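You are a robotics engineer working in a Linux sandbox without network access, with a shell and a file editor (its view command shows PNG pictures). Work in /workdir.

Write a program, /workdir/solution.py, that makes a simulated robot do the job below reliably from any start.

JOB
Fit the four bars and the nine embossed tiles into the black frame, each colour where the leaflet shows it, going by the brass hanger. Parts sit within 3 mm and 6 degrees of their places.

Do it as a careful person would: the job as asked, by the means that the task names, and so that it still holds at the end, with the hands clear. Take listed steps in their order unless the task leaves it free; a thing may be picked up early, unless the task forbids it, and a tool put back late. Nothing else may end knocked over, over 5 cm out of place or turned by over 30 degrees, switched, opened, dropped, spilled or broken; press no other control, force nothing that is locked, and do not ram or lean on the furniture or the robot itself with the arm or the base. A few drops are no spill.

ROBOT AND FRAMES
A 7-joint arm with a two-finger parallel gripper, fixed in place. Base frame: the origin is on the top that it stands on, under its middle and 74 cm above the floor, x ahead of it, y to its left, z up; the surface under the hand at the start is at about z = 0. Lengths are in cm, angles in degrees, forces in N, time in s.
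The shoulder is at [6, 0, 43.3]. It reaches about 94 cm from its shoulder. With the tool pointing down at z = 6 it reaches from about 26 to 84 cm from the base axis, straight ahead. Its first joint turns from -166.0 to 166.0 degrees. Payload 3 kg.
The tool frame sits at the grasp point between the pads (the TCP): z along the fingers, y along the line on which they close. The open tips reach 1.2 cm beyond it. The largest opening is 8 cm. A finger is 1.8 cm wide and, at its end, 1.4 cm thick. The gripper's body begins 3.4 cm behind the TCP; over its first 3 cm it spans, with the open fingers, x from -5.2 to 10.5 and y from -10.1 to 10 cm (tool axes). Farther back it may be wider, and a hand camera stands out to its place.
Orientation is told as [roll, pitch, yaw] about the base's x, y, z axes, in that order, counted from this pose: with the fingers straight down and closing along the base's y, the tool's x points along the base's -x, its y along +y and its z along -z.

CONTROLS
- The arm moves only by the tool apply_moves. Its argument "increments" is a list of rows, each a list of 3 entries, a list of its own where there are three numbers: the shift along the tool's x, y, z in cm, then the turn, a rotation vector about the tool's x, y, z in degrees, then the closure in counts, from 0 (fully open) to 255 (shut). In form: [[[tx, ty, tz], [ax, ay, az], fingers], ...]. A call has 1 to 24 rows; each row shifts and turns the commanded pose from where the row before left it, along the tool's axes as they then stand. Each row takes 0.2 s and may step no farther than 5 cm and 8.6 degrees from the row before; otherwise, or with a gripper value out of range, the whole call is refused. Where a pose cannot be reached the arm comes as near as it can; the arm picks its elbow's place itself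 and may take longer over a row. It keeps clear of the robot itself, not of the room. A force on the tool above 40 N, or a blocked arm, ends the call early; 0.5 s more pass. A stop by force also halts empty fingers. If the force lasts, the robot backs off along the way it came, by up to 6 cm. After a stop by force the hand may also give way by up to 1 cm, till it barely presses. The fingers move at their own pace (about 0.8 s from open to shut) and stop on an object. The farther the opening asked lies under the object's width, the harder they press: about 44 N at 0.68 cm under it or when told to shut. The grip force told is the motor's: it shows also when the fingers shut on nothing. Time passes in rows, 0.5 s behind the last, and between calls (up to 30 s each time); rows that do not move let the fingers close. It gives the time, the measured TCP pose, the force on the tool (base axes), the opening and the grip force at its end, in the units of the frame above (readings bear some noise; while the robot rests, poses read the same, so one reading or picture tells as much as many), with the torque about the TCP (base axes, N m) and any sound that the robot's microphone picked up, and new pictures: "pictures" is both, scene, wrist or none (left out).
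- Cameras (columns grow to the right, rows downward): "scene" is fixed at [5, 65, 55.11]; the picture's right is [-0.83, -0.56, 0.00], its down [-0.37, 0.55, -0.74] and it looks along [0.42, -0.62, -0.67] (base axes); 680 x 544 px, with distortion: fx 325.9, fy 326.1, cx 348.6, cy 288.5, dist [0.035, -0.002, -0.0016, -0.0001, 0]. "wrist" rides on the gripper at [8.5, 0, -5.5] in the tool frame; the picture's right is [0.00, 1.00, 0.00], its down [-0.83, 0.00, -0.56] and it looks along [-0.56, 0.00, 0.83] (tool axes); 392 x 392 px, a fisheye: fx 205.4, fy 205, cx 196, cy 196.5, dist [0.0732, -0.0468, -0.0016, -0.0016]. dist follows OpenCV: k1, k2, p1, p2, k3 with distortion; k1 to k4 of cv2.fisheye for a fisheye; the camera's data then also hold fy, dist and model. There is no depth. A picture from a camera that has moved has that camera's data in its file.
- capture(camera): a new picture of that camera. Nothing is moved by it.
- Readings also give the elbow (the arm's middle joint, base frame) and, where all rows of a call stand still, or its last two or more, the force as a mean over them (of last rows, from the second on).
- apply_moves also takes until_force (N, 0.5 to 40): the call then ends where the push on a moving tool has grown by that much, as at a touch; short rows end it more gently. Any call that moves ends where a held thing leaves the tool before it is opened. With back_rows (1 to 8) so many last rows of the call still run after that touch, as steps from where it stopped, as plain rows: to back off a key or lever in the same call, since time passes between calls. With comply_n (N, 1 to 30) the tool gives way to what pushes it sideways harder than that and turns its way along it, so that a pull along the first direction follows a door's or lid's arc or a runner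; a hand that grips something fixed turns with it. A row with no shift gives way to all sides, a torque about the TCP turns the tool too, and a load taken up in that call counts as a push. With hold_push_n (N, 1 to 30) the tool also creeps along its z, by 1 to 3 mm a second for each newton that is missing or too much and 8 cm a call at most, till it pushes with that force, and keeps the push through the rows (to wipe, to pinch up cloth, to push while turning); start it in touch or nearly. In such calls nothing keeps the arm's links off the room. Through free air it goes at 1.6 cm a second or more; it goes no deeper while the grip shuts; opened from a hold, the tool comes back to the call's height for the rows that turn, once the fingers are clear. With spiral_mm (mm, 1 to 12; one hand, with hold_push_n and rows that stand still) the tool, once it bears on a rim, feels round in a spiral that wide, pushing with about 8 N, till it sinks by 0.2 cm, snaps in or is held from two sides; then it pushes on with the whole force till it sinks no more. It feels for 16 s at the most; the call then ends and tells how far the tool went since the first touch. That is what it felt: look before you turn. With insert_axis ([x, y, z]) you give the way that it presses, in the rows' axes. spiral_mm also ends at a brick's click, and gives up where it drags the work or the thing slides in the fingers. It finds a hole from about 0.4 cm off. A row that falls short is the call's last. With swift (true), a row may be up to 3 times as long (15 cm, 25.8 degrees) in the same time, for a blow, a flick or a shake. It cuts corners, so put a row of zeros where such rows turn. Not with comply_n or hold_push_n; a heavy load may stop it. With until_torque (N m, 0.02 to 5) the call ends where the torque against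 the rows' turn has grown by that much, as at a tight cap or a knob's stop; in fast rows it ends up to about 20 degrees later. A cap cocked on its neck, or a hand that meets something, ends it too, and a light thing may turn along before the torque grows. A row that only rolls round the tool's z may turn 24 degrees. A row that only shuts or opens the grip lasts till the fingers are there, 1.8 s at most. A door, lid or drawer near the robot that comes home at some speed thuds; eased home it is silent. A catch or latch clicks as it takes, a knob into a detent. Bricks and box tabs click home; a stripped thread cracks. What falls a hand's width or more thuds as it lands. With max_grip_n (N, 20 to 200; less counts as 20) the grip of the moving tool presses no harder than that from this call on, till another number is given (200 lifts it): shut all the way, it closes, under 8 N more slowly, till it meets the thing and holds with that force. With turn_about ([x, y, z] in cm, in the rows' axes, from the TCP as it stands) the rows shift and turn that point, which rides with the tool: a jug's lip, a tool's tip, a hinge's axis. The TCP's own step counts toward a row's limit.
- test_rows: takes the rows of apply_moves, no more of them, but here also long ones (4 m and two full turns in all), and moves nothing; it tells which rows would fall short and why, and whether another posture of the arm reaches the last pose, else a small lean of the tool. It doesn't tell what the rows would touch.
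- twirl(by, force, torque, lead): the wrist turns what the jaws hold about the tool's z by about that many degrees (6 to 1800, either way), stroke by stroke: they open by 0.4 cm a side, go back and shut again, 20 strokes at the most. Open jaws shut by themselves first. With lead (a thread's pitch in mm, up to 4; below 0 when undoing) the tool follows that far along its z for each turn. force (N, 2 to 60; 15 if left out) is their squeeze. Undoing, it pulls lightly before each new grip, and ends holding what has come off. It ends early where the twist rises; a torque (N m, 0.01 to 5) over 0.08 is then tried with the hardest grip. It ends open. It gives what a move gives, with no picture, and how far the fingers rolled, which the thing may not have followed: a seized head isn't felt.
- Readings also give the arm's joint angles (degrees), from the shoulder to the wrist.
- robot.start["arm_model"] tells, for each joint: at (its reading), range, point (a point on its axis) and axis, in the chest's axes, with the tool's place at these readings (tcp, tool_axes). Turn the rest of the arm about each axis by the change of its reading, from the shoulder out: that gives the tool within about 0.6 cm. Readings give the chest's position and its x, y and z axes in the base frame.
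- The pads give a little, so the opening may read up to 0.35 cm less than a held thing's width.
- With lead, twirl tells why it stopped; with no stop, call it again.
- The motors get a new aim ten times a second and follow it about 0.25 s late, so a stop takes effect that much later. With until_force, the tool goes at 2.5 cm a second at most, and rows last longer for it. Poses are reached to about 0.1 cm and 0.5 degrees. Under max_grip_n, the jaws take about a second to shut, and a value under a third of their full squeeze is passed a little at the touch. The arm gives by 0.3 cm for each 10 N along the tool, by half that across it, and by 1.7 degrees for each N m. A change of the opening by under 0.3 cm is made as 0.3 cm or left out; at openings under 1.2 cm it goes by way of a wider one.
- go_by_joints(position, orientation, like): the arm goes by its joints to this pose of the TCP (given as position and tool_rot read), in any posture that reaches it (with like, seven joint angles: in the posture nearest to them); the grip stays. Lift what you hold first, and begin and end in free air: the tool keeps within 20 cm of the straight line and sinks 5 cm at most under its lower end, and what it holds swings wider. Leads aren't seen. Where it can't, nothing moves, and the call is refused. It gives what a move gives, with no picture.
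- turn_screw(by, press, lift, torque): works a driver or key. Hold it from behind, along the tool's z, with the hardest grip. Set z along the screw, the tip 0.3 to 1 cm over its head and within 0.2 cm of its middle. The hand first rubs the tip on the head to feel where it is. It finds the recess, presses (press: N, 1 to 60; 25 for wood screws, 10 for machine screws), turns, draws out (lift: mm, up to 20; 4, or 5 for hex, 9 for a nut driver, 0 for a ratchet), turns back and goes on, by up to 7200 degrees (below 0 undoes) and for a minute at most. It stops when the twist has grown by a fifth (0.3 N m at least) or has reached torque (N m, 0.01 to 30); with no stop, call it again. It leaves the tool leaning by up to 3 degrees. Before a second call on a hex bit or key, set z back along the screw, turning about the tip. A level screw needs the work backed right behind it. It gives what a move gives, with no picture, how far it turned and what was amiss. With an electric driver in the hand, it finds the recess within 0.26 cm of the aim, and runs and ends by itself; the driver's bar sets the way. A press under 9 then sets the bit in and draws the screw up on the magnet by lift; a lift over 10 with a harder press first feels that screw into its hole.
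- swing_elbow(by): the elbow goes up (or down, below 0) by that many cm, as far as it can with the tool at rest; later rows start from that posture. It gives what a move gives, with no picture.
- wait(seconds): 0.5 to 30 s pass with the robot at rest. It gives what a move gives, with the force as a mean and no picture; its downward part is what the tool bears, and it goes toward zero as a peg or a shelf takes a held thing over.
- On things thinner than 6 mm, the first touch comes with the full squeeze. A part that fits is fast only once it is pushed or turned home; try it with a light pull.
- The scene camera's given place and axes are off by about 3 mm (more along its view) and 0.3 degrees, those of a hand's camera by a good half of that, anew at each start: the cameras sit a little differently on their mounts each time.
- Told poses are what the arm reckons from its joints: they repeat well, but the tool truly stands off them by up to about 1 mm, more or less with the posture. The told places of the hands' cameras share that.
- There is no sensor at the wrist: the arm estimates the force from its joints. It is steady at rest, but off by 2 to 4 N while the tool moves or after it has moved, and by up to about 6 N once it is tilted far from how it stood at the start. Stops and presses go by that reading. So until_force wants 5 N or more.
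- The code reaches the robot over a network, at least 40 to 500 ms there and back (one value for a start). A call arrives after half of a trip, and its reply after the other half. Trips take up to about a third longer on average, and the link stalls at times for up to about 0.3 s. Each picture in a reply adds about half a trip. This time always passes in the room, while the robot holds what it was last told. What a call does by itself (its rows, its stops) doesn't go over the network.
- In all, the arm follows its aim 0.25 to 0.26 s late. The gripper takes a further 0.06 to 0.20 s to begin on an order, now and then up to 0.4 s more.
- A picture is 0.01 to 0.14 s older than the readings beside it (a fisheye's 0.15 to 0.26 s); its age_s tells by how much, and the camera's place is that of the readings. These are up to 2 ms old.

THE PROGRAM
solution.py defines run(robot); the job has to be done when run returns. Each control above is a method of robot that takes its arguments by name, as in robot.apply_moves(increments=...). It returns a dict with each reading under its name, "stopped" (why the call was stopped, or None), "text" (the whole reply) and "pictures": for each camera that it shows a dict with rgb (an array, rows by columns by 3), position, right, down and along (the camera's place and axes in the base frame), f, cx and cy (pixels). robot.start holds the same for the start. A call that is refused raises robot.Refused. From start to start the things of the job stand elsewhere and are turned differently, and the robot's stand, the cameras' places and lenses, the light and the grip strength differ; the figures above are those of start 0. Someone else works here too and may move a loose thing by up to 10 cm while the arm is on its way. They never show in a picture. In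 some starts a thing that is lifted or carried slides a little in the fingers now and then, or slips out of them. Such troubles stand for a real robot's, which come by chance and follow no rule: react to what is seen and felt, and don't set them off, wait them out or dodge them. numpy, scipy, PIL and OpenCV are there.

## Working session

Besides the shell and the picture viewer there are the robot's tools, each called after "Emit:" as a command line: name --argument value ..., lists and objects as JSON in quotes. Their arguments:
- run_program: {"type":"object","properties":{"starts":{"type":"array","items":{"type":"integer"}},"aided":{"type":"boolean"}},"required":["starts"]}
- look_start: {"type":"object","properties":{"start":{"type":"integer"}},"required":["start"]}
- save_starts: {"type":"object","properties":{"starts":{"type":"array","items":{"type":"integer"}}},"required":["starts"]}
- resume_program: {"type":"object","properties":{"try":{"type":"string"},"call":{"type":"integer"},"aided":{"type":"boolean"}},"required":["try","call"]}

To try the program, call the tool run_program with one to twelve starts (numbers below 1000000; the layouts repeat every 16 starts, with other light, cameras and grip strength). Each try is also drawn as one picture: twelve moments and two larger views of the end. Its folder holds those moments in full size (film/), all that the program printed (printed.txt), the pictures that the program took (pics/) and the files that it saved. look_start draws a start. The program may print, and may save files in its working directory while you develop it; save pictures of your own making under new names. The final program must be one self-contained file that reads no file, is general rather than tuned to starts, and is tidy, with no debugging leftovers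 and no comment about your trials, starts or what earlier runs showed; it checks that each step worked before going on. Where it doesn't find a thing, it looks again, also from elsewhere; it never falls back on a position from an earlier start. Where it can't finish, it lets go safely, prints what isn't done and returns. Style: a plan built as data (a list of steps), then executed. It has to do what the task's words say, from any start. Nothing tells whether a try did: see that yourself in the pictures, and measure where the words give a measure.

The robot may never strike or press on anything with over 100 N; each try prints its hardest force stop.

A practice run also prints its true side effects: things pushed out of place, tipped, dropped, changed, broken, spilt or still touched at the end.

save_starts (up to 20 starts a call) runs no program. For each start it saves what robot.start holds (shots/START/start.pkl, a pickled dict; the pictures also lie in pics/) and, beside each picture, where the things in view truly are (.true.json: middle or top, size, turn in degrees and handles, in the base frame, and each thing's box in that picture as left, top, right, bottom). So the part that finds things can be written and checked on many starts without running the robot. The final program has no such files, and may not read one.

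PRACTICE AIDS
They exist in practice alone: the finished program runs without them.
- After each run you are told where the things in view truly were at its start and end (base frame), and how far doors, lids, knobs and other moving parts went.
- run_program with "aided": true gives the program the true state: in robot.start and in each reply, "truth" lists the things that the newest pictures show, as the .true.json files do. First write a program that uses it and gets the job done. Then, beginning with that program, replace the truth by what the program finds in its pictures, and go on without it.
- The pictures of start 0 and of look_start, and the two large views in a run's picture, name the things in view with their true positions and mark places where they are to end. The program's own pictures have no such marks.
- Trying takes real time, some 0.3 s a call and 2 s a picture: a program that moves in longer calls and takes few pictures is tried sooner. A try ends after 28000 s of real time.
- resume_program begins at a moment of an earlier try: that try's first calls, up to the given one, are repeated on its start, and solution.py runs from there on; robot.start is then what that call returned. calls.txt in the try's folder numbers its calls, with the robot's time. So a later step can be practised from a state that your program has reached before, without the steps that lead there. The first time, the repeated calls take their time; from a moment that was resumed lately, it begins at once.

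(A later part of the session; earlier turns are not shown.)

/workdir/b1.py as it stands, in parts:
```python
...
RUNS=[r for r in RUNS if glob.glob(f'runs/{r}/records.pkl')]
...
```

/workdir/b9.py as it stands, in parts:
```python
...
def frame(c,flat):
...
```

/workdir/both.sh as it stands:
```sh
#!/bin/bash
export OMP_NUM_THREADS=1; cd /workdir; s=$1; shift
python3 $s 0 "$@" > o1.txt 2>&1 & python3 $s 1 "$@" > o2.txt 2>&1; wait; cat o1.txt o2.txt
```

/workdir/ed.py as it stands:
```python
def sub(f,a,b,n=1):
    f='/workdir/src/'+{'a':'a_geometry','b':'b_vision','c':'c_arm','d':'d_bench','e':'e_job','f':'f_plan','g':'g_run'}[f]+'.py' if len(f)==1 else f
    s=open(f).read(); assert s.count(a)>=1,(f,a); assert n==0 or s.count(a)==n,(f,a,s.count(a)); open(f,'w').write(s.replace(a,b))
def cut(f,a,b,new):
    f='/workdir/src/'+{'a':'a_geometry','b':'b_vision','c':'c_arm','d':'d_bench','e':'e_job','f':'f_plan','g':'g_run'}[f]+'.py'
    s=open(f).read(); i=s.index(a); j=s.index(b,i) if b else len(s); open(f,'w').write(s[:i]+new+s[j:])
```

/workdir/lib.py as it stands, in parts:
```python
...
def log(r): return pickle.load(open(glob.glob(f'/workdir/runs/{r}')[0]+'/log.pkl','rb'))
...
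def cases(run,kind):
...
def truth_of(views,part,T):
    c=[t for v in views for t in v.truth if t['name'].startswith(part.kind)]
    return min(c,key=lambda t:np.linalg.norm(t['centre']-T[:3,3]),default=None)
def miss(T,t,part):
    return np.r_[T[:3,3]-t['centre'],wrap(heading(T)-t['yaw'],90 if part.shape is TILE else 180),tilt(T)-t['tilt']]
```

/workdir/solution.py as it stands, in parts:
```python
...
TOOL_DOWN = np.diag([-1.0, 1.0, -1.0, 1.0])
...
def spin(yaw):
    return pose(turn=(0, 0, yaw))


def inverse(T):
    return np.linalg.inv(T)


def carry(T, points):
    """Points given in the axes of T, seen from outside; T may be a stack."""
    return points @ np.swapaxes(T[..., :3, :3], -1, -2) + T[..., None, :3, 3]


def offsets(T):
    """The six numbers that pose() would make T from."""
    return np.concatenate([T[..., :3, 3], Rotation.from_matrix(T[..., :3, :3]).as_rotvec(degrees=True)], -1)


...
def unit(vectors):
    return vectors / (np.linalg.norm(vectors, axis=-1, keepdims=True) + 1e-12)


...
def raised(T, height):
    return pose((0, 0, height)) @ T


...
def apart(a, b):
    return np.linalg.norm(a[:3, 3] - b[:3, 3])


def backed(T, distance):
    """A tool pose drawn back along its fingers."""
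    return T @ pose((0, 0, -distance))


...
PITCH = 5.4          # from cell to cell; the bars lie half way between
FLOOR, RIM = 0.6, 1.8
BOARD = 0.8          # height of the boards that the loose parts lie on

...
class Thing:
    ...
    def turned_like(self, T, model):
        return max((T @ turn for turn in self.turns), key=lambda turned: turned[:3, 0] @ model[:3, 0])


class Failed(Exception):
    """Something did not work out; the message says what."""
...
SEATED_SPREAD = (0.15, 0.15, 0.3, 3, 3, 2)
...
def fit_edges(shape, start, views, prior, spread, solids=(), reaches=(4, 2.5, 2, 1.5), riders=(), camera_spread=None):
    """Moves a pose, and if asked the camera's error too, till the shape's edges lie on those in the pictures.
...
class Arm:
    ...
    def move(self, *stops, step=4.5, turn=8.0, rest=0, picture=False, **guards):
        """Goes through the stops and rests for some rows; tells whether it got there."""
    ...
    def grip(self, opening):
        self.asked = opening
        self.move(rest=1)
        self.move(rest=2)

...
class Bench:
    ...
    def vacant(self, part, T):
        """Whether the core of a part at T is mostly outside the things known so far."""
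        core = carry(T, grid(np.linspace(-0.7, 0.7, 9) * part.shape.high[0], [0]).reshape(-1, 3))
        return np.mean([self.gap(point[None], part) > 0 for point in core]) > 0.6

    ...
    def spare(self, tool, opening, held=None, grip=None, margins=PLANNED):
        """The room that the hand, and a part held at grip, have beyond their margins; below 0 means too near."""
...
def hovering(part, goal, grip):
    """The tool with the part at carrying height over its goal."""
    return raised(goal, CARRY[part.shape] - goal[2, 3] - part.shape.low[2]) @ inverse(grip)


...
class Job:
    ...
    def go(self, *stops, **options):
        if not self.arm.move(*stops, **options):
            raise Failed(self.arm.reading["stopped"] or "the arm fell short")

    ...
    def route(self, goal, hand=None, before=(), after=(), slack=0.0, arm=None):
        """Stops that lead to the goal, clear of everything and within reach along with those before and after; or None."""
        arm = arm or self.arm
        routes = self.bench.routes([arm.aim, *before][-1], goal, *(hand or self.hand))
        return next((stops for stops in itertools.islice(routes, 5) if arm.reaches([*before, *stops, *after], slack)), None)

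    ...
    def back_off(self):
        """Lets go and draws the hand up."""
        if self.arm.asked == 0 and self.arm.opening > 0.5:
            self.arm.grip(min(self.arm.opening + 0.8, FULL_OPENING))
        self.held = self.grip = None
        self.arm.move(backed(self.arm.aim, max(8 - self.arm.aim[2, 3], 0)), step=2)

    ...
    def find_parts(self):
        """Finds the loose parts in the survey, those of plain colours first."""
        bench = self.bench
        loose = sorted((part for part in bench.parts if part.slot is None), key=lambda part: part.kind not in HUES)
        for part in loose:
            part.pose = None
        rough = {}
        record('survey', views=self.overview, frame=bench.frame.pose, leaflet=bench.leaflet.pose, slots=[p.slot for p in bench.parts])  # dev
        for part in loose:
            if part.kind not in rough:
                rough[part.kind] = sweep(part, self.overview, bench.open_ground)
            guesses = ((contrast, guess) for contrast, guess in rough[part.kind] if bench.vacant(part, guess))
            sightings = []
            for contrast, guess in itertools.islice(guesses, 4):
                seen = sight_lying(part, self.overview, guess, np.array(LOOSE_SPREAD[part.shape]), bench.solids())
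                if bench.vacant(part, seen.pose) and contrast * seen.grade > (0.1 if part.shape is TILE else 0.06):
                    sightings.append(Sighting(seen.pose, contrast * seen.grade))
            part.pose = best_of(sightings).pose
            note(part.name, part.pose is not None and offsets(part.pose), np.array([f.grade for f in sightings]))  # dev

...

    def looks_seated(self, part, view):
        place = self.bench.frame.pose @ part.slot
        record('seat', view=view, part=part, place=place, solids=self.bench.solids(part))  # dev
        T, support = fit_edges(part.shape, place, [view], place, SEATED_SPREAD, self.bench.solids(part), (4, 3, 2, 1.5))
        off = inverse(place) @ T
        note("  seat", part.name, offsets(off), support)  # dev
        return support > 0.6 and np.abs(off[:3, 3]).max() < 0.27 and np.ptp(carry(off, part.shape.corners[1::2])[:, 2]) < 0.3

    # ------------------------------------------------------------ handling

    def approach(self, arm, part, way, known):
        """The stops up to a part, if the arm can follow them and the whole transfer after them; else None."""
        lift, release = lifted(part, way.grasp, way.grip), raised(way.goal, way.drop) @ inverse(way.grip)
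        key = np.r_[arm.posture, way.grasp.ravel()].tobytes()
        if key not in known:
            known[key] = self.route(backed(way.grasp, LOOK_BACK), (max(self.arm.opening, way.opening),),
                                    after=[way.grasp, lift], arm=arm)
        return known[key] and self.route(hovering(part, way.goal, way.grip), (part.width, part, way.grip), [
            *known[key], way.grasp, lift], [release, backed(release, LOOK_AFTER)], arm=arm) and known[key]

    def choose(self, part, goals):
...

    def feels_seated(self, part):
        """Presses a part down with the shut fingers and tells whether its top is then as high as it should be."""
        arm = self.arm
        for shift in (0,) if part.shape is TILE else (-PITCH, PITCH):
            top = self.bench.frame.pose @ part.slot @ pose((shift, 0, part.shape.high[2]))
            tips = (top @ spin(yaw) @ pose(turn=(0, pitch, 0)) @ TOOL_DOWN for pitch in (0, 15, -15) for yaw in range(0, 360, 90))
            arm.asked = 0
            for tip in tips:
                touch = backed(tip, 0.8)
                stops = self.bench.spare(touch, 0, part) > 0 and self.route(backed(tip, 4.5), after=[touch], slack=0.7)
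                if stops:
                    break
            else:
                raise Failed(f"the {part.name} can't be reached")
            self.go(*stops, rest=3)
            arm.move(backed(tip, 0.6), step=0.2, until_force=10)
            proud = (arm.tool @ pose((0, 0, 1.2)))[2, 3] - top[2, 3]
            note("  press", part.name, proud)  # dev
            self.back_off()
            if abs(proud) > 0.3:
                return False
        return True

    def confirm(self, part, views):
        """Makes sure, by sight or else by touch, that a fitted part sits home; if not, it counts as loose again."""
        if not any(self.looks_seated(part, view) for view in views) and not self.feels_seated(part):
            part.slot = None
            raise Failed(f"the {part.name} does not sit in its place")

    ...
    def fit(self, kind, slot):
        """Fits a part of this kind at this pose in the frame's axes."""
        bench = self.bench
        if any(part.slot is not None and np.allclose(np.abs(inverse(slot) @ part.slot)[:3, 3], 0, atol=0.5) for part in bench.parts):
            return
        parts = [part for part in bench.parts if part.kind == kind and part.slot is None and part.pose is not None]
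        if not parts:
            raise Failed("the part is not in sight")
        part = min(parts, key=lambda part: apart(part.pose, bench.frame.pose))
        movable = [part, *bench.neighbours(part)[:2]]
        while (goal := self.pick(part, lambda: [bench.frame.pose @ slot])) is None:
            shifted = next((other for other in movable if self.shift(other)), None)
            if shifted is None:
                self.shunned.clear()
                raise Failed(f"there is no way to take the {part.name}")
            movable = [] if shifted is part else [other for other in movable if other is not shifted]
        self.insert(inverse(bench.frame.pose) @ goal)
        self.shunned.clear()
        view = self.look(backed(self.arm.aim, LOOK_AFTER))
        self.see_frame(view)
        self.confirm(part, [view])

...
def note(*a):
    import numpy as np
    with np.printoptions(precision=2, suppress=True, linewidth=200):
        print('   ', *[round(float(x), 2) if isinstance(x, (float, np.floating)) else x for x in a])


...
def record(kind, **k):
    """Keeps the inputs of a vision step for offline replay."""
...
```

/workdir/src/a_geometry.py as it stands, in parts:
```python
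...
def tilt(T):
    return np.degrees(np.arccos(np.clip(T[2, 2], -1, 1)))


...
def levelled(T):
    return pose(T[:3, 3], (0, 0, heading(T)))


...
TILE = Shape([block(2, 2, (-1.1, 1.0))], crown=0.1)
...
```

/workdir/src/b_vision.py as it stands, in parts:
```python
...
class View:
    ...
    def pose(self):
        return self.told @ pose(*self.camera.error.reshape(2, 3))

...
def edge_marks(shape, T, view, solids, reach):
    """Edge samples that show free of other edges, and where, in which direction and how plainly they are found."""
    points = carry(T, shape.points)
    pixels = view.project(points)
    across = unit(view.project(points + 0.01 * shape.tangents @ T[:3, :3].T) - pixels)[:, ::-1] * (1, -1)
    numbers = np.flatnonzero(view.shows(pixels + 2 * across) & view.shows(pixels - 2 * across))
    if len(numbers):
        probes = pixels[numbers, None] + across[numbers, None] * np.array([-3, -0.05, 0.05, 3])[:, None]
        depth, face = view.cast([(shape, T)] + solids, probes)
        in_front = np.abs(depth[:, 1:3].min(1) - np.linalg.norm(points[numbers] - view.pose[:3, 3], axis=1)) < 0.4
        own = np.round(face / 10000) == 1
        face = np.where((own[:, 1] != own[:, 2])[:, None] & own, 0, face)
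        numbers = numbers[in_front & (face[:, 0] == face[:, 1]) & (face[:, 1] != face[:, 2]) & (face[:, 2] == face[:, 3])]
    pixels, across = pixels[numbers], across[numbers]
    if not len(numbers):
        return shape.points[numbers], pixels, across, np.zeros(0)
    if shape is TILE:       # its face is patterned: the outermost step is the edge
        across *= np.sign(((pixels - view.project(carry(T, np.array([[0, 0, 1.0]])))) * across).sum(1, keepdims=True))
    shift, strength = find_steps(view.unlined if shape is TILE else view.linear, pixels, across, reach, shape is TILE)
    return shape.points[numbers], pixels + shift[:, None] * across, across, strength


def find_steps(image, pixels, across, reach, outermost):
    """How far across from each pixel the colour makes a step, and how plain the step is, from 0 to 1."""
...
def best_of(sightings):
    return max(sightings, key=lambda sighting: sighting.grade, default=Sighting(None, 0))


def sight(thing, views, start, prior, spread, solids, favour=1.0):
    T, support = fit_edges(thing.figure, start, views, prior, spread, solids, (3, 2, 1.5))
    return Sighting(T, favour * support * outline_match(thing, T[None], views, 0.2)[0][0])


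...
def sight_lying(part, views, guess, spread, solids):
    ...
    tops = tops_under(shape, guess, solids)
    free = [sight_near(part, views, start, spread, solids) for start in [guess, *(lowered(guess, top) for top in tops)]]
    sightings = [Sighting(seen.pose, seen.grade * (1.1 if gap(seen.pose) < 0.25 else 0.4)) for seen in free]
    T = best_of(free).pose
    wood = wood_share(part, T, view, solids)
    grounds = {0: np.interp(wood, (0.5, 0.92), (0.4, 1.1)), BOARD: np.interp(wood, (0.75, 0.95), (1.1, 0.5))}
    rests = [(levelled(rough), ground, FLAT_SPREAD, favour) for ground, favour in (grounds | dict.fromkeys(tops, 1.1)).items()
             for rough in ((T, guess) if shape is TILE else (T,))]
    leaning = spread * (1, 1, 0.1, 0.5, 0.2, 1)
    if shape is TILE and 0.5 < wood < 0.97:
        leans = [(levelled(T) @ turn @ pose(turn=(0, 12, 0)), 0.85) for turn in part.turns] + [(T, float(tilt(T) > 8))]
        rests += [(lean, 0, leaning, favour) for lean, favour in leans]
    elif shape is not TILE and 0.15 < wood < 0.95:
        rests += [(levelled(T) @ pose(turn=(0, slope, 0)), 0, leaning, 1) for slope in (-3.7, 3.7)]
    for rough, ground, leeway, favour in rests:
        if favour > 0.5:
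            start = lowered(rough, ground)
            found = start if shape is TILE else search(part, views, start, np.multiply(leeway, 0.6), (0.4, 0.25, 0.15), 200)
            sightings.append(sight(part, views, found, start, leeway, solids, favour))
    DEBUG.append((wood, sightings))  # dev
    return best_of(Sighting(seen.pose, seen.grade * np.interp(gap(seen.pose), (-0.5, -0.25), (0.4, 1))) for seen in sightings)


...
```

```bash
cd /workdir && export OMP_NUM_THREADS=1; python3 - <<'EOF'
from ed import *
cut('b','    leaning = spread *','    for rough, ground, leeway','''    if shape is TILE:
        leans = [(T, tilt(T) > 8)] + [(levelled(T) @ turn @ pose(turn=(0, 12, 0)), 0.85 * (wood > 0.5)) for turn in part.turns]
    else:
        leans = [(levelled(T) @ pose(turn=(0, slope, 0)), 1) for slope in (-3.7, 3.7)]
    if 0.15 < wood < 0.96:
        rests += [(lean, 0, spread * (1, 1, 0.1, 0.5, 0.2, 1), favour) for lean, favour in leans]
''')
EOF
./both.sh b1.py | cut -c1-110; cat dev_head.py dev_tail.py build.sh
```

```text
014_start1 300 purple tile [ 0.19 -0.04  0.   -2.65  0.  ] grade 0.51 true z 1.9 tilt 0 wood 0.00 [(1.9, 5, 0.
014_start4 381 purple tile [-0.62  8.03 -0.    7.54  0.  ] grade 0.01 true z 1.9 tilt 0 wood 0.00 [(1.8, 4, 0.
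015_start26 43 dark bar [-0.06  0.07  0.1   0.05 -6.  ] grade 0.51 true z 1.3 tilt 6 wood 0.54 [(1.3, 5, 0.24)
015_start28 303 teal tile [-0.15  0.03 -0.    3.07  0.  ] grade 0.52 true z 1.9 tilt 0 wood 0.00 [(1.8, 4, 0.2
015_start30 383 orange tile [-0.1   0.13  0.01  2.95 -0.37] grade 0.44 true z 1.5 tilt 10 wood 0.85 [(1.3, 8, 
dark 19 [0.08 0.08 0.05 0.34 1.68 0.68] least grade 0.51
pale 26 [0.08 0.06 0.   0.32 0.   0.85] least grade 0.74
tile 98 [0.1  0.07 0.01 0.86 0.5  0.72] least grade 0.40
013_start14 144 yellow tile [ 0.11  0.09 -0.02 -2.73  0.33] grade 0.60 true z 1.8 tilt 18 wood 0.59 [(1.8, 18,
013_start5 40 dark bar [  2.78 -12.31   0.   -89.58   0.  ] grade 0.10 true z 1.4 tilt 0 wood 0.50 [(0.6, 1, 0
014_start6 42 dark bar [  5.51  -6.14   0.8  -11.35   0.  ] grade 0.01 true z 0.6 tilt 0 wood 0.72 [(1.1, 3, 0
014_start6 341 green tile [-0.15  0.23 -0.    3.19  0.  ] grade 0.48 true z 1.9 tilt 0 wood 0.00 [(1.5, 1, 0.2
014_start6 452 teal tile [-0.25  0.13  0.    0.84  0.  ] grade 0.72 true z 1.9 tilt 0 wood 0.00 [(2.0, 1, 0.27
014_start8 21 dark bar [-0.11 -0.04  0.3   0.47 -7.  ] grade 0.41 true z 1.1 tilt 7 wood 0.61 [(1.5, 2, 0.06),
014_start8 515 orange tile [-0.04 -0.04  0.1  -2.52  1.71] grade 0.69 true z 1.8 tilt 18 wood 0.80 [(1.8, 20, 
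dark 21 [0.08 0.08 0.08 0.31 2.   0.67] least grade 0.40
pale 26 [0.06 0.08 0.   0.34 0.   0.85] least grade 0.67
tile 96 [0.09 0.09 0.03 0.77 0.38 0.71] least grade 0.34
def note(*a):
    import numpy as np
    with np.printoptions(precision=2, suppress=True, linewidth=200):
        print('   ', *[round(float(x), 2) if isinstance(x, (float, np.floating)) else x for x in a])


RECORDS = []


def record(kind, **k):
    """Keeps the inputs of a vision step for offline replay."""
    def plain(v):
        if isinstance(v, View): return ('view', v.told, v.camera.white, v.camera.error)
        if isinstance(v, Thing): return ('thing', v.kind, plain(v.shape))
        if isinstance(v, Shape): return ('shape', next(n for n, s in globals().items() if s is v))
        if isinstance(v, (list, tuple)): return [plain(x) for x in v]
        return v
    RECORDS.append((kind, {n: plain(v) for n, v in k.items()}))


DEBUG = []


class _Log:
    def __init__(s, robot):
        s._r = robot; s.seen = set(); s.start = robot.start; s.Refused = robot.Refused; s.log = [('start', {}, robot.start)]
    def __getattr__(s, name):
        f = getattr(s._r, name)
        def call(**kw):
            try:
                out = f(**kw)
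            except s.Refused as e:
                s.log.append((name, kw, 'refused ' + str(e))); print('      !!', len(s.log) - 1, name, 'refused', e); raise
            s.log.append((name, kw, out))
            extra = [l for l in out['text'].split('\n') if l.split(':')[0] not in ('time_s', 'position', 'tool_rot', 'wrist_force', 'moment', 'opening', 'gripper_force', 'joint angles', 'elbow', 'chest position', 'chest axes', 'every row is in reach', 'taken', 'mean force', "joints allow a turn about the tool's z of") and not (l.startswith("hardest") and l in s.seen)]; s.seen.update(extra)
            extra = [l for l in extra if not l.startswith("stops so far")]
            if extra: print('      ##', len(s.log) - 1, name, ' | '.join(extra)[:130])
            return out
        return call
_run = run
def run(robot):
    import pickle, sys, traceback, builtins
    log = _Log(robot); lines = []; g = globals()
    def _print(*a):
        lines.append(f'{len(log.log) - 1:4d} ' + ' '.join(str(x) for x in a))
    g['print'] = _print
    try:
        _run(log)
    except Exception:
        _print('CRASH', traceback.format_exc())
    finally:
        pickle.dump(log.log, open('log.pkl', 'wb')); pickle.dump(RECORDS, open('records.pkl', 'wb')); open('notes.txt', 'w').write('\n'.join(lines) + '\n')
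        builtins.print('\n'.join(l[:150] if 'CRASH' not in l else l[-700:] for l in lines if l[5] != ' ' or 'press' in l or 'staging' in l or 'unfolded' in l)[-900:])
#!/bin/bash
cd /workdir
if [ "$1" = final ]; then cat src/*.py | grep -v '# dev$' > solution.py; else cat src/*.py dev_head.py dev_tail.py > solution.py; fi
python3 -m py_compile solution.py && wc -l solution.py
```

```bash
cd /workdir && export OMP_NUM_THREADS=1; python3 - <<'EOF'
from ed import *
sub('e','''    def feels_seated(self, part):
        """Presses a part down with the shut fingers and tells whether its top is then as high as it should be."""''','''    def feels_seated(self, part, slot):
        """Presses a part down with the shut fingers and tells whether its top is then as high as it should be."""''')
sub('e','top = self.bench.frame.pose @ part.slot @ pose','top = self.bench.frame.pose @ slot @ pose')
sub('e','and not self.feels_seated(part):','and not self.feels_seated(part, part.slot):')
sub('e','''        part = min(parts, key=lambda part: apart(part.pose, bench.frame.pose))
''','''        place = bench.frame.pose @ slot
        part = min(parts, key=lambda part: apart(part.pose, place))
        off = np.abs(offsets(inverse(place) @ part.turned_like(part.pose, place)))
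        if (off < (0.5, 0.5, 0.5, 12, 12, 7)).all() and self.feels_seated(part, slot):      # it has fallen into its place
            part.slot, part.pose = slot, place
            return
''')
sub('e','lambda: [bench.frame.pose @ slot])','lambda: [place])')
sub('e','''            guesses = ((contrast, guess) for contrast, guess in rough[part.kind] if bench.vacant(part, guess))''','''            guesses = ((contrast, guess) for contrast, guess in rough[part.kind]
                       if bench.vacant(part, raised(guess, 1.05 * (part.shape is TILE))))      # it may lie on fitted tiles''')
sub('d','for point in core]) > 0.6','for point in core]) > 0.5')
EOF
cat > dev_drop.py <<'EOF'


_insert, _ease, _done, _rng = Job.insert, Job.ease_in, set(), np.random.default_rng()
def _drop_insert(self, slot):
    key = tuple(slot[:3, 3].round())
    if key not in _done and _rng.random() < 0.55:
        _done.add(key); part = self.held
        for _ in range(5):
            off = pose((*_rng.normal(0, 1.6, 2), 0), (0, 0, _rng.normal(0, 10)))
            stops = self.route(hovering(part, self.bench.frame.pose @ slot @ off, self.grip))
            if stops:
                self.go(*stops); note('DROP', part.name, offsets(off)); self.arm.grip(part.width + 1); self.arm.grip(0); break
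    return _insert(self, slot)
def _bad_ease(self, goal, drop, attempt):
    key = tuple((inverse(self.bench.frame.pose) @ goal)[:3, 3].round())
    if key not in _done:
        _done.add(key); a = _rng.uniform(0, 6.3); r = _rng.uniform(.45, .9)
        off = pose((r * np.cos(a), r * np.sin(a), 0)); note('MISPLACE', self.held.name, offsets(off))
        self.go(raised(goal @ off, 2.3) @ inverse(self.grip)); self.arm.move(raised(goal @ off, 1.3) @ inverse(self.grip), step=.2, until_force=5)
        return True
    return _ease(self, goal, drop, attempt)
Job.insert, Job.ease_in = _drop_insert, _bad_ease
EOF
./build.sh && cat dev_drop.py >> solution.py && python3 -m py_compile solution.py
```

```text
1643 solution.py
```

Emit:
run_program --starts '[16,19,21]' --aided true

```text
start 16: the program ran to its end; ended at 1897 s after 858 calls; force stops 0; side effects: none; picture: runs/016_start16/film.png
truly, at the start (base frame, cm): tile frame middle [31.1, 17.7, 0.9], turned -88.0 degrees; dark bar middle [20.9, 40.7, 1.4], turned -80.0 degrees; dark bar middle [30.2, 50.1, 1.4], turned -83.0 degrees; pale bar middle [25.2, 45.9, 1.4], turned 104.0 degrees; pale bar middle [40.8, 47.2, 1.4], turned 114.0 degrees; purple embossed tile middle [33.0, -6.9, 1.9], turned -56.0 degrees; orange embossed tile middle [42.0, -14.3, 1.9], turned 14.0 degrees; teal embossed tile middle [21.1, -6.0, 1.9], turned -88.0 degrees; green embossed tile middle [21.4, -13.6, 1.9], turned -88.0 degrees; silver embossed tile middle [37.5, 3.6, 1.9], turned -177.0 degrees; pink embossed tile middle [20.9, 1.6, 1.9], turned -88.0 degrees; red embossed tile middle [40.5, -5.4, 1.9], turned 147.0 degrees; blue embossed tile middle [28.5, 1.8, 1.9], turned -88.0 degrees; yellow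 embossed tile middle [31.4, -20.2, 1.8], turned -121.0 degrees; frame bar board middle [28.6, 50.9, 0.4], turned -83.0 degrees; tile panel leaflet middle [57.6, 20.2, 13.3], turned -87.0 degrees
truly, at the end (base frame, cm): tile frame middle [31.6, 17.9, 0.9], turned -90.0 degrees; dark bar middle [33.6, 17.9, 1.2], turned -90.0 degrees; dark bar middle [28.2, 17.8, 1.2], turned -90.0 degrees; pale bar middle [30.9, 15.1, 1.2], turned 0.0 degrees; pale bar middle [30.9, 20.6, 1.2], turned 0.0 degrees; purple embossed tile middle [25.4, 23.3, 1.7], turned 91.0 degrees; orange embossed tile middle [25.5, 17.8, 1.7], turned 91.0 degrees; teal embossed tile middle [25.5, 12.4, 1.7], turned -90.0 degrees; green embossed tile middle [30.8, 23.2, 1.7], turned -90.0 degrees; silver embossed tile middle [30.8, 17.8, 1.7], turned -90.0 degrees; pink embossed tile middle [30.9, 12.5, 1.7], turned -89.0 degrees; red embossed tile middle [36.3, 23.3, 1.7], turned 179.0 degrees; blue embossed tile middle [36.3, 17.9, 1.7], turned 91.0 degrees; yellow embossed tile middle [36.3, 12.5, 1.7], turned -90.0 degrees; tile panel leaflet middle [57.6, 20.2, 13.3], turned -87.0 degrees; inked tile board middle [29.7, -6.7, 0.4], turned -88.0 degrees
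ngers
 684     unfolded 0 0 [38. 13. 19.  0. -0.  1.] [ 27.   0.  -6. 166.   0.  14.  21.]
 734 Trouble at 'fit the orange tile': the orange tile is not seen in the fingers
 746     unfolded 0 0 [  36.   19.   16.  -13.   -3. -178.] [  26.    9.    6.  158.    5.   21. -155.]
 771       press orange tile 0.06
 781       press green tile 0.05
 783     unfolded 0 0 [36. 32. 16.  0. -0. 88.] [ 45.  16.   2. 148.  -1.  16. -41.]
 805     staging silver tile
 805 Trouble at 'fit the silver tile': there is no way to take the silver tile
 815     staging silver tile
 815 Trouble at 'fit the silver tile': there is no way to take the silver tile
 825     unfolded 0 0 [36. 18. 16.  1. -1. 90.] [ 30.   8.   2. 164.   5.   8. -63.]
 855       press silver tile 0.03
 858     unfolded 0 0 [38. 18. 19. -0.  0. 90.] [ 30.   3.  -1. 162.  -0.  16. -61.]
 858 All four bars and nine tiles sit in the frame.

start 19: the program ran to its end; ended at 2199 s after 884 calls; force stops 0; side effects: none; picture: runs/016_start19/film.png
truly, at the start (base frame, cm): tile frame middle [29.1, 26.2, 0.9], turned -90.0 degrees; dark bar middle [17.3, 46.2, 1.4], turned -89.0 degrees; dark bar middle [29.3, 50.8, 1.4], turned 77.0 degrees; pale bar middle [25.3, 51.7, 1.4], turned -98.0 degrees; pale bar middle [41.4, 54.1, 1.4], turned -57.0 degrees; purple embossed tile middle [31.2, -2.1, 1.9], turned -134.0 degrees; orange embossed tile middle [39.4, -9.7, 1.9], turned 90.0 degrees; teal embossed tile middle [20.7, -0.6, 1.9], turned -87.0 degrees; green embossed tile middle [23.5, -14.9, 1.8], turned 76.0 degrees; silver embossed tile middle [37.4, 10.3, 1.9], turned -34.0 degrees; pink embossed tile middle [20.4, 7.0, 1.9], turned -87.0 degrees; red embossed tile middle [38.9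, 1.6, 1.9], turned 118.0 degrees; blue embossed tile middle [28.3, 9.6, 1.9], turned 140.0 degrees; yellow embossed tile middle [31.8, -12.8, 1.9], turned 143.0 degrees; tile panel leaflet middle [55.2, 21.8, 13.3], turned -89.0 degrees; inked tile board middle [29.4, -1.2, 0.4], turned -87.0 degrees
truly, at the end (base frame, cm): tile frame middle [28.9, 26.6, 0.9], turned -90.0 degrees; dark bar middle [31.0, 26.6, 1.2], turned -90.0 degrees; dark bar middle [25.6, 26.6, 1.2], turned 90.0 degrees; pale bar middle [28.3, 29.3, 1.2], turned 180.0 degrees; pale bar middle [28.3, 24.0, 1.2], turned 0.0 degrees; purple embossed tile middle [22.9, 32.5, 2.3], turned 0.0 degrees; orange embossed tile middle [22.9, 26.6, 1.7], turned 180.0 degrees; teal embossed tile middle [22.9, 21.4, 1.7], turned -90.0 degrees; green embossed tile middle [28.3, 31.6, 2.3], turned 90.0 degrees; silver embossed tile middle [28.2, 26.6, 1.7], turned 0.0 degrees; pink embossed tile middle [28.2, 21.2, 1.7], turned -90.0 degrees; red embossed tile middle [33.6, 32.0, 1.7], turned 180.0 degrees; blue embossed tile middle [33.6, 26.6, 1.7], turned -179.0 degrees; yellow embossed tile middle [33.7, 21.3, 1.7], turned 180.0 degrees; tile panel leaflet middle [55.2, 21.8, 13.3], turned -89.0 degrees; frame bar board middle [28.9, 52.3, 0.4], turned -98.0 degrees
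5 Trouble at 'fit the purple tile': there is no way to take the purple tile
 845     staging purple tile
 845     staging green tile
 845 Trouble at 'fit the purple tile': there is no way to take the purple tile
 854     staging purple tile
 854     staging green tile
 854 Trouble at 'fit the purple tile': there is no way to take the purple tile
 863     staging purple tile
 864     unfolded 0 0 [ 36.  33.  16. -10.   7.  90.] [ 53.  18.  -4. 141. -15.  28. -27.]
 867     staging green tile
 867 Trouble at 'fit the purple tile': there is no way to take the purple tile
 877     staging purple tile
 877     staging green tile
 877 Trouble at 'fit the purple tile': there is no way to take the purple tile
 884     unfolded 0 0 [ 38.  28.  19.   0.   0. 140.] [ 40.   9.   2. 151.  -1.  20. -98.]
 884 Not done: fit the green tile, fit the purple tile | not in the frame: green tile, purple tile

start 21: the program ran to its end; ended at 1892 s after 877 calls; force stops 0; side effects: none; picture: runs/016_start21/film.png
truly, at the start (base frame, cm): tile frame middle [28.6, 35.6, 0.9], turned -97.0 degrees; dark bar middle [21.1, 56.3, 1.4], turned -82.0 degrees; dark bar middle [32.3, 61.9, 1.4], turned -85.0 degrees; pale bar middle [27.4, 61.5, 1.4], turned -85.0 degrees; pale bar middle [35.8, 51.6, 1.4], turned -176.0 degrees; purple embossed tile middle [28.0, 7.5, 1.9], turned -90.0 degrees; orange embossed tile middle [35.9, -7.4, 1.7], turned 81.0 degrees; teal embossed tile middle [20.4, 7.5, 1.9], turned -90.0 degrees; green embossed tile middle [20.4, -0.1, 1.9], turned -90.0 degrees; silver embossed tile middle [35.7, 19.4, 1.9], turned 91.0 degrees; pink embossed tile middle [20.4, 15.1, 1.9], turned -90.0 degrees; red embossed tile middle [40.1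, 3.8, 1.9], turned -163.0 degrees; blue embossed tile middle [26.5, 20.2, 1.7], turned 116.0 degrees; yellow embossed tile middle [28.0, -0.1, 1.9], turned -90.0 degrees; frame bar board middle [30.8, 62.8, 0.4], turned -85.0 degrees; tile panel leaflet middle [57.9, 42.3, 13.3], turned -91.0 degrees
truly, at the end (base frame, cm): tile frame middle [26.4, 36.3, 0.9], turned -100.0 degrees; dark bar middle [28.4, 36.0, 1.2], turned -100.0 degrees; dark bar middle [23.0, 36.9, 1.2], turned -100.0 degrees; pale bar middle [25.2, 33.8, 1.2], turned 171.0 degrees; pale bar middle [26.2, 39.1, 1.2], turned 170.0 degrees; purple embossed tile middle [21.3, 42.6, 1.7], turned -100.0 degrees; orange embossed tile middle [20.4, 37.4, 1.7], turned 171.0 degrees; teal embossed tile middle [19.4, 31.9, 1.7], turned -100.0 degrees; green embossed tile middle [26.6, 41.8, 1.7], turned -98.0 degrees; silver embossed tile middle [25.7, 36.4, 1.7], turned 170.0 degrees; pink embossed tile middle [24.9, 31.1, 1.7], turned -99.0 degrees; red embossed tile middle [31.9, 40.8, 1.7], turned -99.0 degrees; blue embossed tile middle [31.1, 35.5, 1.7], turned 80.0 degrees; yellow embossed tile middle [40.9, 27.2, 2.0], turned 146.0 degrees; tile panel leaflet middle [57.9, 42.3, 13.3], turned -91.0 degrees; frame bar board middle [30.8, 62.8, 0.4], turned -85.0 degrees
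 Trouble at 'fit the yellow tile': the part is not in sight
 784 Trouble at 'fit the yellow tile': the part is not in sight
 793 Trouble at 'fit the yellow tile': the part is not in sight
 802 Trouble at 'fit the yellow tile': the part is not in sight
 811 Trouble at 'fit the yellow tile': the part is not in sight
 811     staging green tile
 811 Trouble at 'fit the green tile': there is no way to take the green tile
 820     staging green tile
 820 Trouble at 'fit the green tile': there is no way to take the green tile
 829     staging green tile
 829 Trouble at 'fit the green tile': there is no way to take the green tile
 838     staging green tile
 838 Trouble at 'fit the green tile': there is no way to take the green tile
 877     unfolded 0 0 [ 38.  38.  19.  -0.   0. 152.] [  48.   17.    2.  138.   -2.   25. -101.]
 877 Not done: fit the yellow tile | not in the frame: yellow tile
```

```bash
cd /workdir && for s in 16 19 21; do echo == $s; grep -E 'DROP|MISPLACE|Trouble|press|CRASH' runs/016_start$s/notes.txt | sed 's/  */ /g; s/Trouble at .fit the//' | uniq -f1 | cut -c1-100 | head -64 | paste - - | column -t -s$'\t' | cut -c1-190; done
```

```text
== 16
== 19
== 21bash: column: command not found
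bash: column: command not found
bash: column: command not found
```

```bash
cd /workdir && for s in 16 19 21; do echo == $s; grep -E 'DROP|MISPLACE|Trouble|press|CRASH' runs/016_start$s/notes.txt | sed -E 's/  */ /g; s/Trouble at .fit the [a-z ]*.: /! /; s/ 0\. 0\. 0\. / /; s/ 0\. 0\. 0\. 0\. //; s/the //g; s/ is not seen in fingers/ gone/' | uniq -f1 | cut -c1-70 | head -60 | tr '\n' ';'; echo; done
```

```text
== 16
 28 DROP dark bar [ 2.6 1.6 -10.67]; 34 ! dark bar gone; 77 MISPLACE dark bar [0.62 0.46 0. ]; 85 press dark bar 0.22; 89 press dark bar 1.05; 90 ! dark bar does not sit in its place; 126 press dark bar 0.01; 130 press dark bar 0.02; 142 DROP pale bar [ 1.87 2.5 -4.73]; 148 ! pale bar gone; 185 ! part is not in sight; 207 DROP pale bar [-1.39 -2.13 8.49]; 213 ! pale bar gone; 257 MISPLACE red tile [-0.48 0.05 0. ]; 265 press red tile 0.86; 266 ! red tile does not sit in its place; 309 DROP yellow tile [ 0.56 -0.13 12.96]; 315 ! yellow tile gone; 359 MISPLACE blue tile [-0.46 0.64 0. ]; 367 press blue tile 1.23; 368 ! blue tile does not sit in its place; 414 DROP green tile [ 1.52 -1.17 -3.48]; 420 ! green tile gone; 463 MISPLACE pink tile [-0.1 0.54 0. ]; 471 press pink tile 1.09; 472 ! pink tile does not sit in its place; 481 ! there is no way to take pink tile; 530 MISPLACE silver tile [ 0.87 -0.04 0. ]; 538 press silver tile 0.95; 539 ! silver tile does not sit in its place; 568 ! there is no way to take silver tile; 619 MISPLACE purple tile [0.8 0.32 0. ]; 627 press purple tile 0.94; 628 ! purple tile does not sit in its place; 675 DROP teal tile [1.27 2.32 1.5 ]; 681 ! teal tile gone; 728 DROP orange tile [-1.35 1.04 1.33]; 734 ! orange tile gone; 771 press orange tile 0.06; 781 press green tile 0.05; 805 ! there is no way to take silver tile; 855 press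 silver tile 0.03;
== 19
 29 MISPLACE dark bar [-0.46 -0.38 0. ]; 37 press dark bar 1.25; 38 ! dark bar does not sit in its place; 78 ! fingers missed dark bar; 100 DROP dark bar [ 0.44 0.59 15.42]; 106 ! dark bar gone; 151 MISPLACE pale bar [ 0.05 -0.74 0. ]; 159 press pale bar 1.29; 160 ! pale bar does not sit in its place; 203 DROP pale bar [ 1.44 -0.77 3.91]; 209 ! pale bar gone; 258 MISPLACE red tile [ 0.82 -0.21 0. ]; 266 press red tile 0.97; 267 ! red tile does not sit in its place; 311 MISPLACE yellow tile [0.03 0.5 0. ]; 319 press yellow tile 1.05; 320 ! yellow tile does not sit in its place; 364 DROP blue tile [ 1.53 1.54 -20.69]; 370 ! blue tile gone; 416 MISPLACE green tile [ 0.2 -0.68 0. ]; 434 DROP pink tile [-0.85 0.2 2.22]; 440 ! pink tile gone; 481 press pink tile 0.14; 493 DROP silver tile [-0.53 0.31 4.63]; 502 ! silver tile has left fingers; 521 ! stopped in row 7: force on tool changed by as much as was asked; 539 ! stopped in row 8: force on tool changed by as much as was asked; 583 MISPLACE purple tile [ 0.17 -0.76 0. ]; 591 press purple tile 1.14; 592 ! purple tile does not sit in its place; 606 ! there is no way to take purple tile; 623 ! stopped in row 8: force on tool changed by as much as was asked; 633 ! there is no way to take purple tile; 672 DROP teal tile [-0.51 1.44 -2.97]; 678 ! teal tile gone; 724 MISPLACE orange tile [ 0.5 -0.04 0. ]; 732 press orange tile 0.11; 743 press green tile 1.09; 744 Trouble at 'check panel': green tile does not sit in its place; 762 ! there is no way to take green tile; 822 ! there is no way to take purple tile;
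== 21
 29 MISPLACE dark bar [-0.78 0.36 0. ]; 37 press dark bar 1.08; 38 ! dark bar does not sit in its place; 76 press dark bar -0.01; 80 press dark bar -0.03; 92 DROP dark bar [-0.46 0.3 4.12]; 98 ! dark bar gone; 143 MISPLACE pale bar [-0.47 -0.44 0. ]; 151 press pale bar 1.19; 152 ! pale bar does not sit in its place; 197 DROP pale bar [ -1.75 -2.1 -14.76]; 203 ! pale bar gone; 279 DROP red tile [ 2.24 -1.09 11.53]; 285 ! red tile gone; 331 DROP yellow tile [ -0.8 -5.77 -11.04]; 337 ! yellow tile gone; 348 ! part is not in sight; 396 DROP blue tile [-2.12 -1.23 10.49]; 402 ! blue tile gone; 448 MISPLACE green tile [-0.02 0.6 0. ]; 456 press green tile 1.01; 457 ! green tile does not sit in its place; 466 ! there is no way to take green tile; 523 DROP pink tile [-3.58 0.66 -3.94]; 529 ! pink tile gone; 573 MISPLACE silver tile [-0.18 0.51 0. ]; 581 press silver tile 1.2; 582 ! silver tile does not sit in its place; 628 DROP purple tile [ 1.4 -0.52 0.49]; 637 ! purple tile has left fingers; 683 DROP teal tile [ -2.88 1.05 -15.88]; 689 ! teal tile gone; 749 MISPLACE orange tile [ 0.52 -0.22 0. ]; 757 press orange tile 0.01; 764 ! part is not in sight; 811 ! there is no way to take green tile;
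```

```bash
cd /workdir && export OMP_NUM_THREADS=1; cat > b20.py <<'EOF'
from b1 import *
n=0
for run in RUNS[int(sys.argv[1])::2]:
    for c in cases(run,'seat'):
        p=c.part; t=truth_of([c.view],p,c.place)
        if p.shape is not TILE or t is None: continue
        home=sight(p,[c.view],c.place,c.place,(0.12,0.12,0.03,0.5,0.5,2),c.solids)
        caught=[sight(p,[c.view],T,T,(0.2,0.25,0.05,2,2,2),c.solids) for T in [c.place@turn@pose((.5,0,.6),(0,-21,0)) for turn in p.turns]]
        b=best_of(caught)
        m=miss(c.place,t,p); bad=abs(m[2])>.15 or abs(m[4])>2; n+=1
        if bad or b.grade>.9*home.grade or home.grade<.25: print(run,c.view.call,p.name,'OUT' if bad else '',m if bad else '','home %.2f'%home.grade,np.array([s.grade for s in caught]),miss(b.pose,t,p) if bad else '')
print(n)
EOF
time ./both.sh b20.py | cut -c1-190
```

```text
013_start13 393 red tile   home 0.25 [0.05 0.1  0.23 0.08] 
013_start2 233 pink tile OUT [  0.51   0.07  -0.61  -0.87 -20.99] home 0.42 [0.18 0.19 0.7  0.19] [ 0.05 -0.04  0.   -0.51  0.48]
013_start2 380 red tile   home 0.41 [0.3  0.2  0.37 0.09] 
014_start4 518 teal tile OUT [  0.3   -0.19  -0.6   -0.98 -20.99] home 0.48 [0.14 0.23 0.33 0.22] [-0.16 -0.11 -0.01 -1.12 -0.47]
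014_start4 622 teal tile   home 0.29 [0.03 0.08 0.27 0.24] 
015_start26 340 purple tile   home 0.40 [0.1  0.13 0.1  0.42] 
015_start28 358 green tile   home 0.40 [0.07 0.46 0.12 0.25] 
015_start28 361 teal tile   home 0.48 [0.42 0.15 0.47 0.09] 
015_start30 441 pink tile   home 0.34 [0.31 0.29 0.22 0.19] 
015_start30 497 teal tile   home 0.48 [0.48 0.15 0.49 0.11] 
016_start16 262 red tile OUT [  0.33   0.02  -0.62   0.76 -19.9 ] home 0.40 [0.06 0.08 0.8  0.16] [ 0.14 -0.06 -0.11  0.86 -0.39]
016_start16 364 blue tile OUT [ 0.63  0.43 -1.2   0.04  0.03] home 0.07 [0.12 0.29 0.04 0.04] [ 0.02  0.22 -0.56  0.07 22.27]
016_start16 468 pink tile OUT [ -0.03  -0.29  -0.61  -3.38 -20.83] home 0.23 [0.07 0.64 0.26 0.1 ] [-0.06 -0.05 -0.1  -0.18 -0.17]
016_start16 535 silver tile OUT [ -0.04  -0.28  -0.62   0.64 -20.94] home 0.31 [0.73 0.2  0.14 0.23] [-0.05 -0.   -0.1   0.38 -0.22]
016_start16 624 purple tile OUT [  0.34  -0.05  -0.62  -3.33 -21.9 ] home 0.22 [0.57 0.15 0.15 0.18] [-0.04 -0.1  -0.09 -2.04 -0.96]
016_start16 775 red tile   home 0.40 [0.25 0.15 0.37 0.38] 
016_start16 775 purple tile   home 0.44 [0.14 0.36 0.12 0.42] 
016_start16 805 pink tile   home 0.47 [0.27 0.17 0.44 0.17] 
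016_start21 453 green tile OUT [ -0.19  -0.23  -0.58  -2.33 -20.86] home 0.28 [0.23 0.18 0.23 0.12] [ 0.27 -0.33 -0.   -1.52 -0.53]
016_start21 578 silver tile OUT [ 0.37  0.41 -1.19  0.27  0.02] home 0.07 [0.14 0.23 0.11 0.07] [-0.21  0.45 -0.56  0.72 20.78]
016_start21 754 orange tile OUT [ -0.15   0.14  -1.1   -2.77 -27.94] home 0.26 [0.35 0.14 0.13 0.19] [-0.49  0.26 -0.56 -0.83 -7.22]
016_start21 872 orange tile   home 0.34 [0.22 0.33 0.14 0.19] 
016_start21 872 pink tile   home 0.28 [0.12 0.15 0.29 0.13] 
248
013_start14 308 purple tile   home 0.34 [0.17 0.06 0.12 0.31] 
013_start14 423 orange tile   home 0.36 [0.16 0.37 0.21 0.17] 
013_start14 423 purple tile   home 0.34 [0.11 0.26 0.15 0.32] 
013_start5 423 green tile   home 0.49 [0.05 0.45 0.15 0.22] 
014_start3 345 purple tile   home 0.43 [0.17 0.31 0.11 0.39] 
014_start6 205 yellow tile   home 0.21 [0.12 0.07 0.23 0.05] 
014_start8 540 purple tile   home 0.22 [0.19 0.24 0.19 0.17] 
015_start25 302 teal tile   home 0.37 [0.27 0.13 0.34 0.13] 
015_start25 328 teal tile   home 0.33 [0.11 0.21 0.1  0.3 ] 
015_start25 331 purple tile   home 0.45 [0.11 0.41 0.06 0.14] 
015_start29 372 purple tile   home 0.42 [0.41 0.12 0.15 0.13] 
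015_start31 346 blue tile   home 0.40 [0.1  0.22 0.11 0.36] 
016_start19 263 red tile OUT [  0.08  -0.16  -0.59   0.52 -19.97] home 0.31 [0.66 0.12 0.24 0.14] [ 0.14  0.12 -0.09  0.88  2.14]
016_start19 316 yellow tile OUT [  0.61   0.17  -0.57  -0.3  -20.99] home 0.21 [0.15 0.67 0.12 0.04] [ 0.15  0.15  0.02  0.07 -0.67]
016_start19 421 green tile OUT [  0.1    0.65  -0.62   0.37 -22.77] home 0.33 [0.3  0.1  0.12 0.68] [ 0.08  0.12 -0.02  0.74 -0.82]
016_start19 588 purple tile OUT [  0.07  -0.43  -0.6    0.59 -22.93] home 0.31 [0.27 0.06 0.12 0.67] [ 0.    0.08  0.01  0.38 -1.24]
016_start19 729 orange tile OUT [  0.03   0.12  -0.64   2.08 -18.95] home 0.15 [0.23 0.15 0.08 0.1 ] [-0.29  0.14 -0.12  2.08  2.56]
016_start19 736 green tile OUT [  0.09   0.52  -0.59   0.06 -20.93] home 0.31 [0.16 0.13 0.08 0.69] [ 0.11  0.21 -0.06  0.13 -0.09]
016_start19 739 green tile OUT [  0.09   0.52  -0.59   0.06 -20.93] home 0.21 [0.05 0.16 0.13 0.69] [ 0.06  0.24 -0.08 -0.03 -0.04]
213
real	1m19.032s
user	2m21.830s
sys	0m3.804s
```

```bash
cd /workdir && export OMP_NUM_THREADS=1; cat > t30.py <<'EOF'
from lib import *
import os
for run in sorted(os.listdir('runs')):
    if run[:3] < '007' or not os.path.exists(f'runs/{run}/log.pkl'): continue
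    L=log(run); t0=None; n=0; ev=[]
    for i,(name,kw,r) in enumerate(L):
        if not isinstance(r,dict) or name!='apply_moves': continue
        c=kw['increments'][0][2]
        if c==255 and t0 is None and r['opening']>.5: t0=r['time_s']; p0=np.array(r['position']); n+=1; w=r['opening']
        if c<255: t0=None
        if r['stopped'] and 'force' not in r['stopped'] and 'reach' not in r['stopped'] and t0: ev.append((i,round(w,1),round(r['time_s']-t0,1),(np.array(r['position'])-p0).round(1).tolist(),r['stopped'][:60]))
    if ev: print(run,n,ev)
EOF
python3 t30.py
```

```text
012_start0 15 [(89, 1.1, 3.8, [-2.8, -9.5, 2.1], 'stopped in row 5: the held thing left the tool; the commande')]
013_start14 15 [(331, 3.9, 4.5, [14.8, 0.9, 3.2], 'stopped in row 3: the held thing left the tool; the commande')]
014_start1 14 [(262, 3.9, 3.1, [-0.0, -0.0, 3.2], 'stopped in row 3: the held thing left the tool; the commande')]
014_start6 16 [(126, 1.1, 3.7, [3.5, -13.2, 2.4], 'stopped in row 6: the held thing left the tool; the commande'), (349, 3.9, 3.9, [8.9, 20.0, 3.2], 'stopped in row 5: the held thing left the tool; the commande')]
015_start22 15 [(173, 3.9, 3.1, [-0.0, 0.0, 3.2], 'stopped in row 3: the held thing left the tool; the commande')]
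```

```bash
cd /workdir && export OMP_NUM_THREADS=1; python3 - <<'EOF'
from ed import *
cut('e','    def looks_seated','    # ------------------------------------------------------------ handling','''    def looks_seated(self, part, view):
        """Whether a fitted part plainly sits home; if not, its pose becomes the likeliest way to have caught."""
        place, solids = self.bench.frame.pose @ part.slot, self.bench.solids(part)
        record('seat', view=view, part=part, place=place, solids=solids)  # dev
        T, support = fit_edges(part.shape, place, [view], place, SEATED_SPREAD, solids, (4, 3, 2, 1.5))
        off = inverse(place) @ T
        highest = carry(off, part.shape.corners)[:, 2].max() - part.shape.high[2]
        seated = support > 0.5 and np.abs(off[:2, 3]).max() < 0.27
        note("  seat", part.name, offsets(off), support, highest)  # dev
        if part.shape is not TILE:
            return seated and highest < 0.45
        home = sight(part, [view], place, place, np.multiply(SEATED_SPREAD, (1, 1, 0.1, 0.2, 0.2, 1)), solids)
        caught = best_of(sight(part, [view], guess, guess, np.multiply(SEATED_SPREAD, (1.5, 1.5, 0.2, 0.7, 0.7, 1)), solids)
                         for guess in (place @ turn @ ON_EDGE for turn in part.turns))
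        seated = seated and highest < 0.3 and caught.grade < 0.85 * home.grade
        note("  home or caught", home.grade, caught.grade)  # dev
        part.pose = place if seated else caught.pose
        return seated

''')
sub('a','''BOARD = 0.8 ''','''ON_EDGE = pose((0.45, 0, 0.6), (0, -21, 0))      # from a tile's place to how it lies with one edge caught on a wall
BOARD = 0.8 ''')
cut('e','    def feels_seated','    def confirm','''    def press_home(self, part, slot):
        """Presses a part down with the shut fingers and tells whether its top is then as high as it should be.
        A tile that has caught on an edge is wiped over into its place."""
        arm, place = self.arm, self.bench.frame.pose @ slot

        def proud():
            return (arm.tool @ pose((0, 0, 1.2)))[2, 3] - top[2, 3]

        for shift in (0,) if part.shape is TILE else (-PITCH, PITCH):
            top = place @ pose((shift, 0, part.shape.high[2]))
            tips = (top @ spin(yaw) @ pose(turn=(0, pitch, 0)) @ TOOL_DOWN for pitch in (0, 15, -15) for yaw in range(0, 360, 90))
            arm.asked = 0
            for tip in tips:
                touch = backed(tip, 0.8)
                stops = self.bench.spare(touch, 0, part) > 0 and self.route(backed(tip, 4.5), after=[touch], slack=0.7)
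                if stops:
                    break
            else:
                raise Failed(f"the {part.name} can't be reached")
            self.go(*stops, rest=3)
            arm.move(backed(tip, 0.6), step=0.2, until_force=10)
            note("  press", part.name, proud())  # dev
            if proud() > 0.3 and part.shape is TILE:
                downhill = unit(((place - part.pose)[:3, 3] + 2 * part.pose[:3, 2]) * (1, 1, 0))
                arm.move(pose(0.9 * downhill) @ arm.aim, step=0.08, rest=6, hold_push_n=10)
                note("  pressed and wiped", part.name, downhill, proud(), np.array(arm.reading["wrist_force"]))  # dev
            home = abs(proud()) < 0.3
            self.back_off()
            if not home:
                return False
        part.slot, part.pose = slot, place
        return True

''')
sub('e','self.feels_seated(part, part.slot)','self.press_home(part, part.slot)')
sub('e','''        if (off < (0.5, 0.5, 0.5, 12, 12, 7)).all() and self.feels_seated(part, slot):      # it has fallen into its place
            part.slot, part.pose = slot, place
            return
''','''        if (off < (0.9, 0.9, 0.9, 28, 28, 8)).all() and self.press_home(part, slot):      # it has all but fallen into place
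            return
''')
sub('e','lambda: [place])','lambda: [bench.frame.pose @ slot])')
EOF
sed -i 's/_rng.random() < 0.55/_rng.random() < 0.0/' dev_drop.py; ./build.sh && cat dev_drop.py >> solution.py && python3 -m py_compile solution.py
```

```text
1664 solution.py
```

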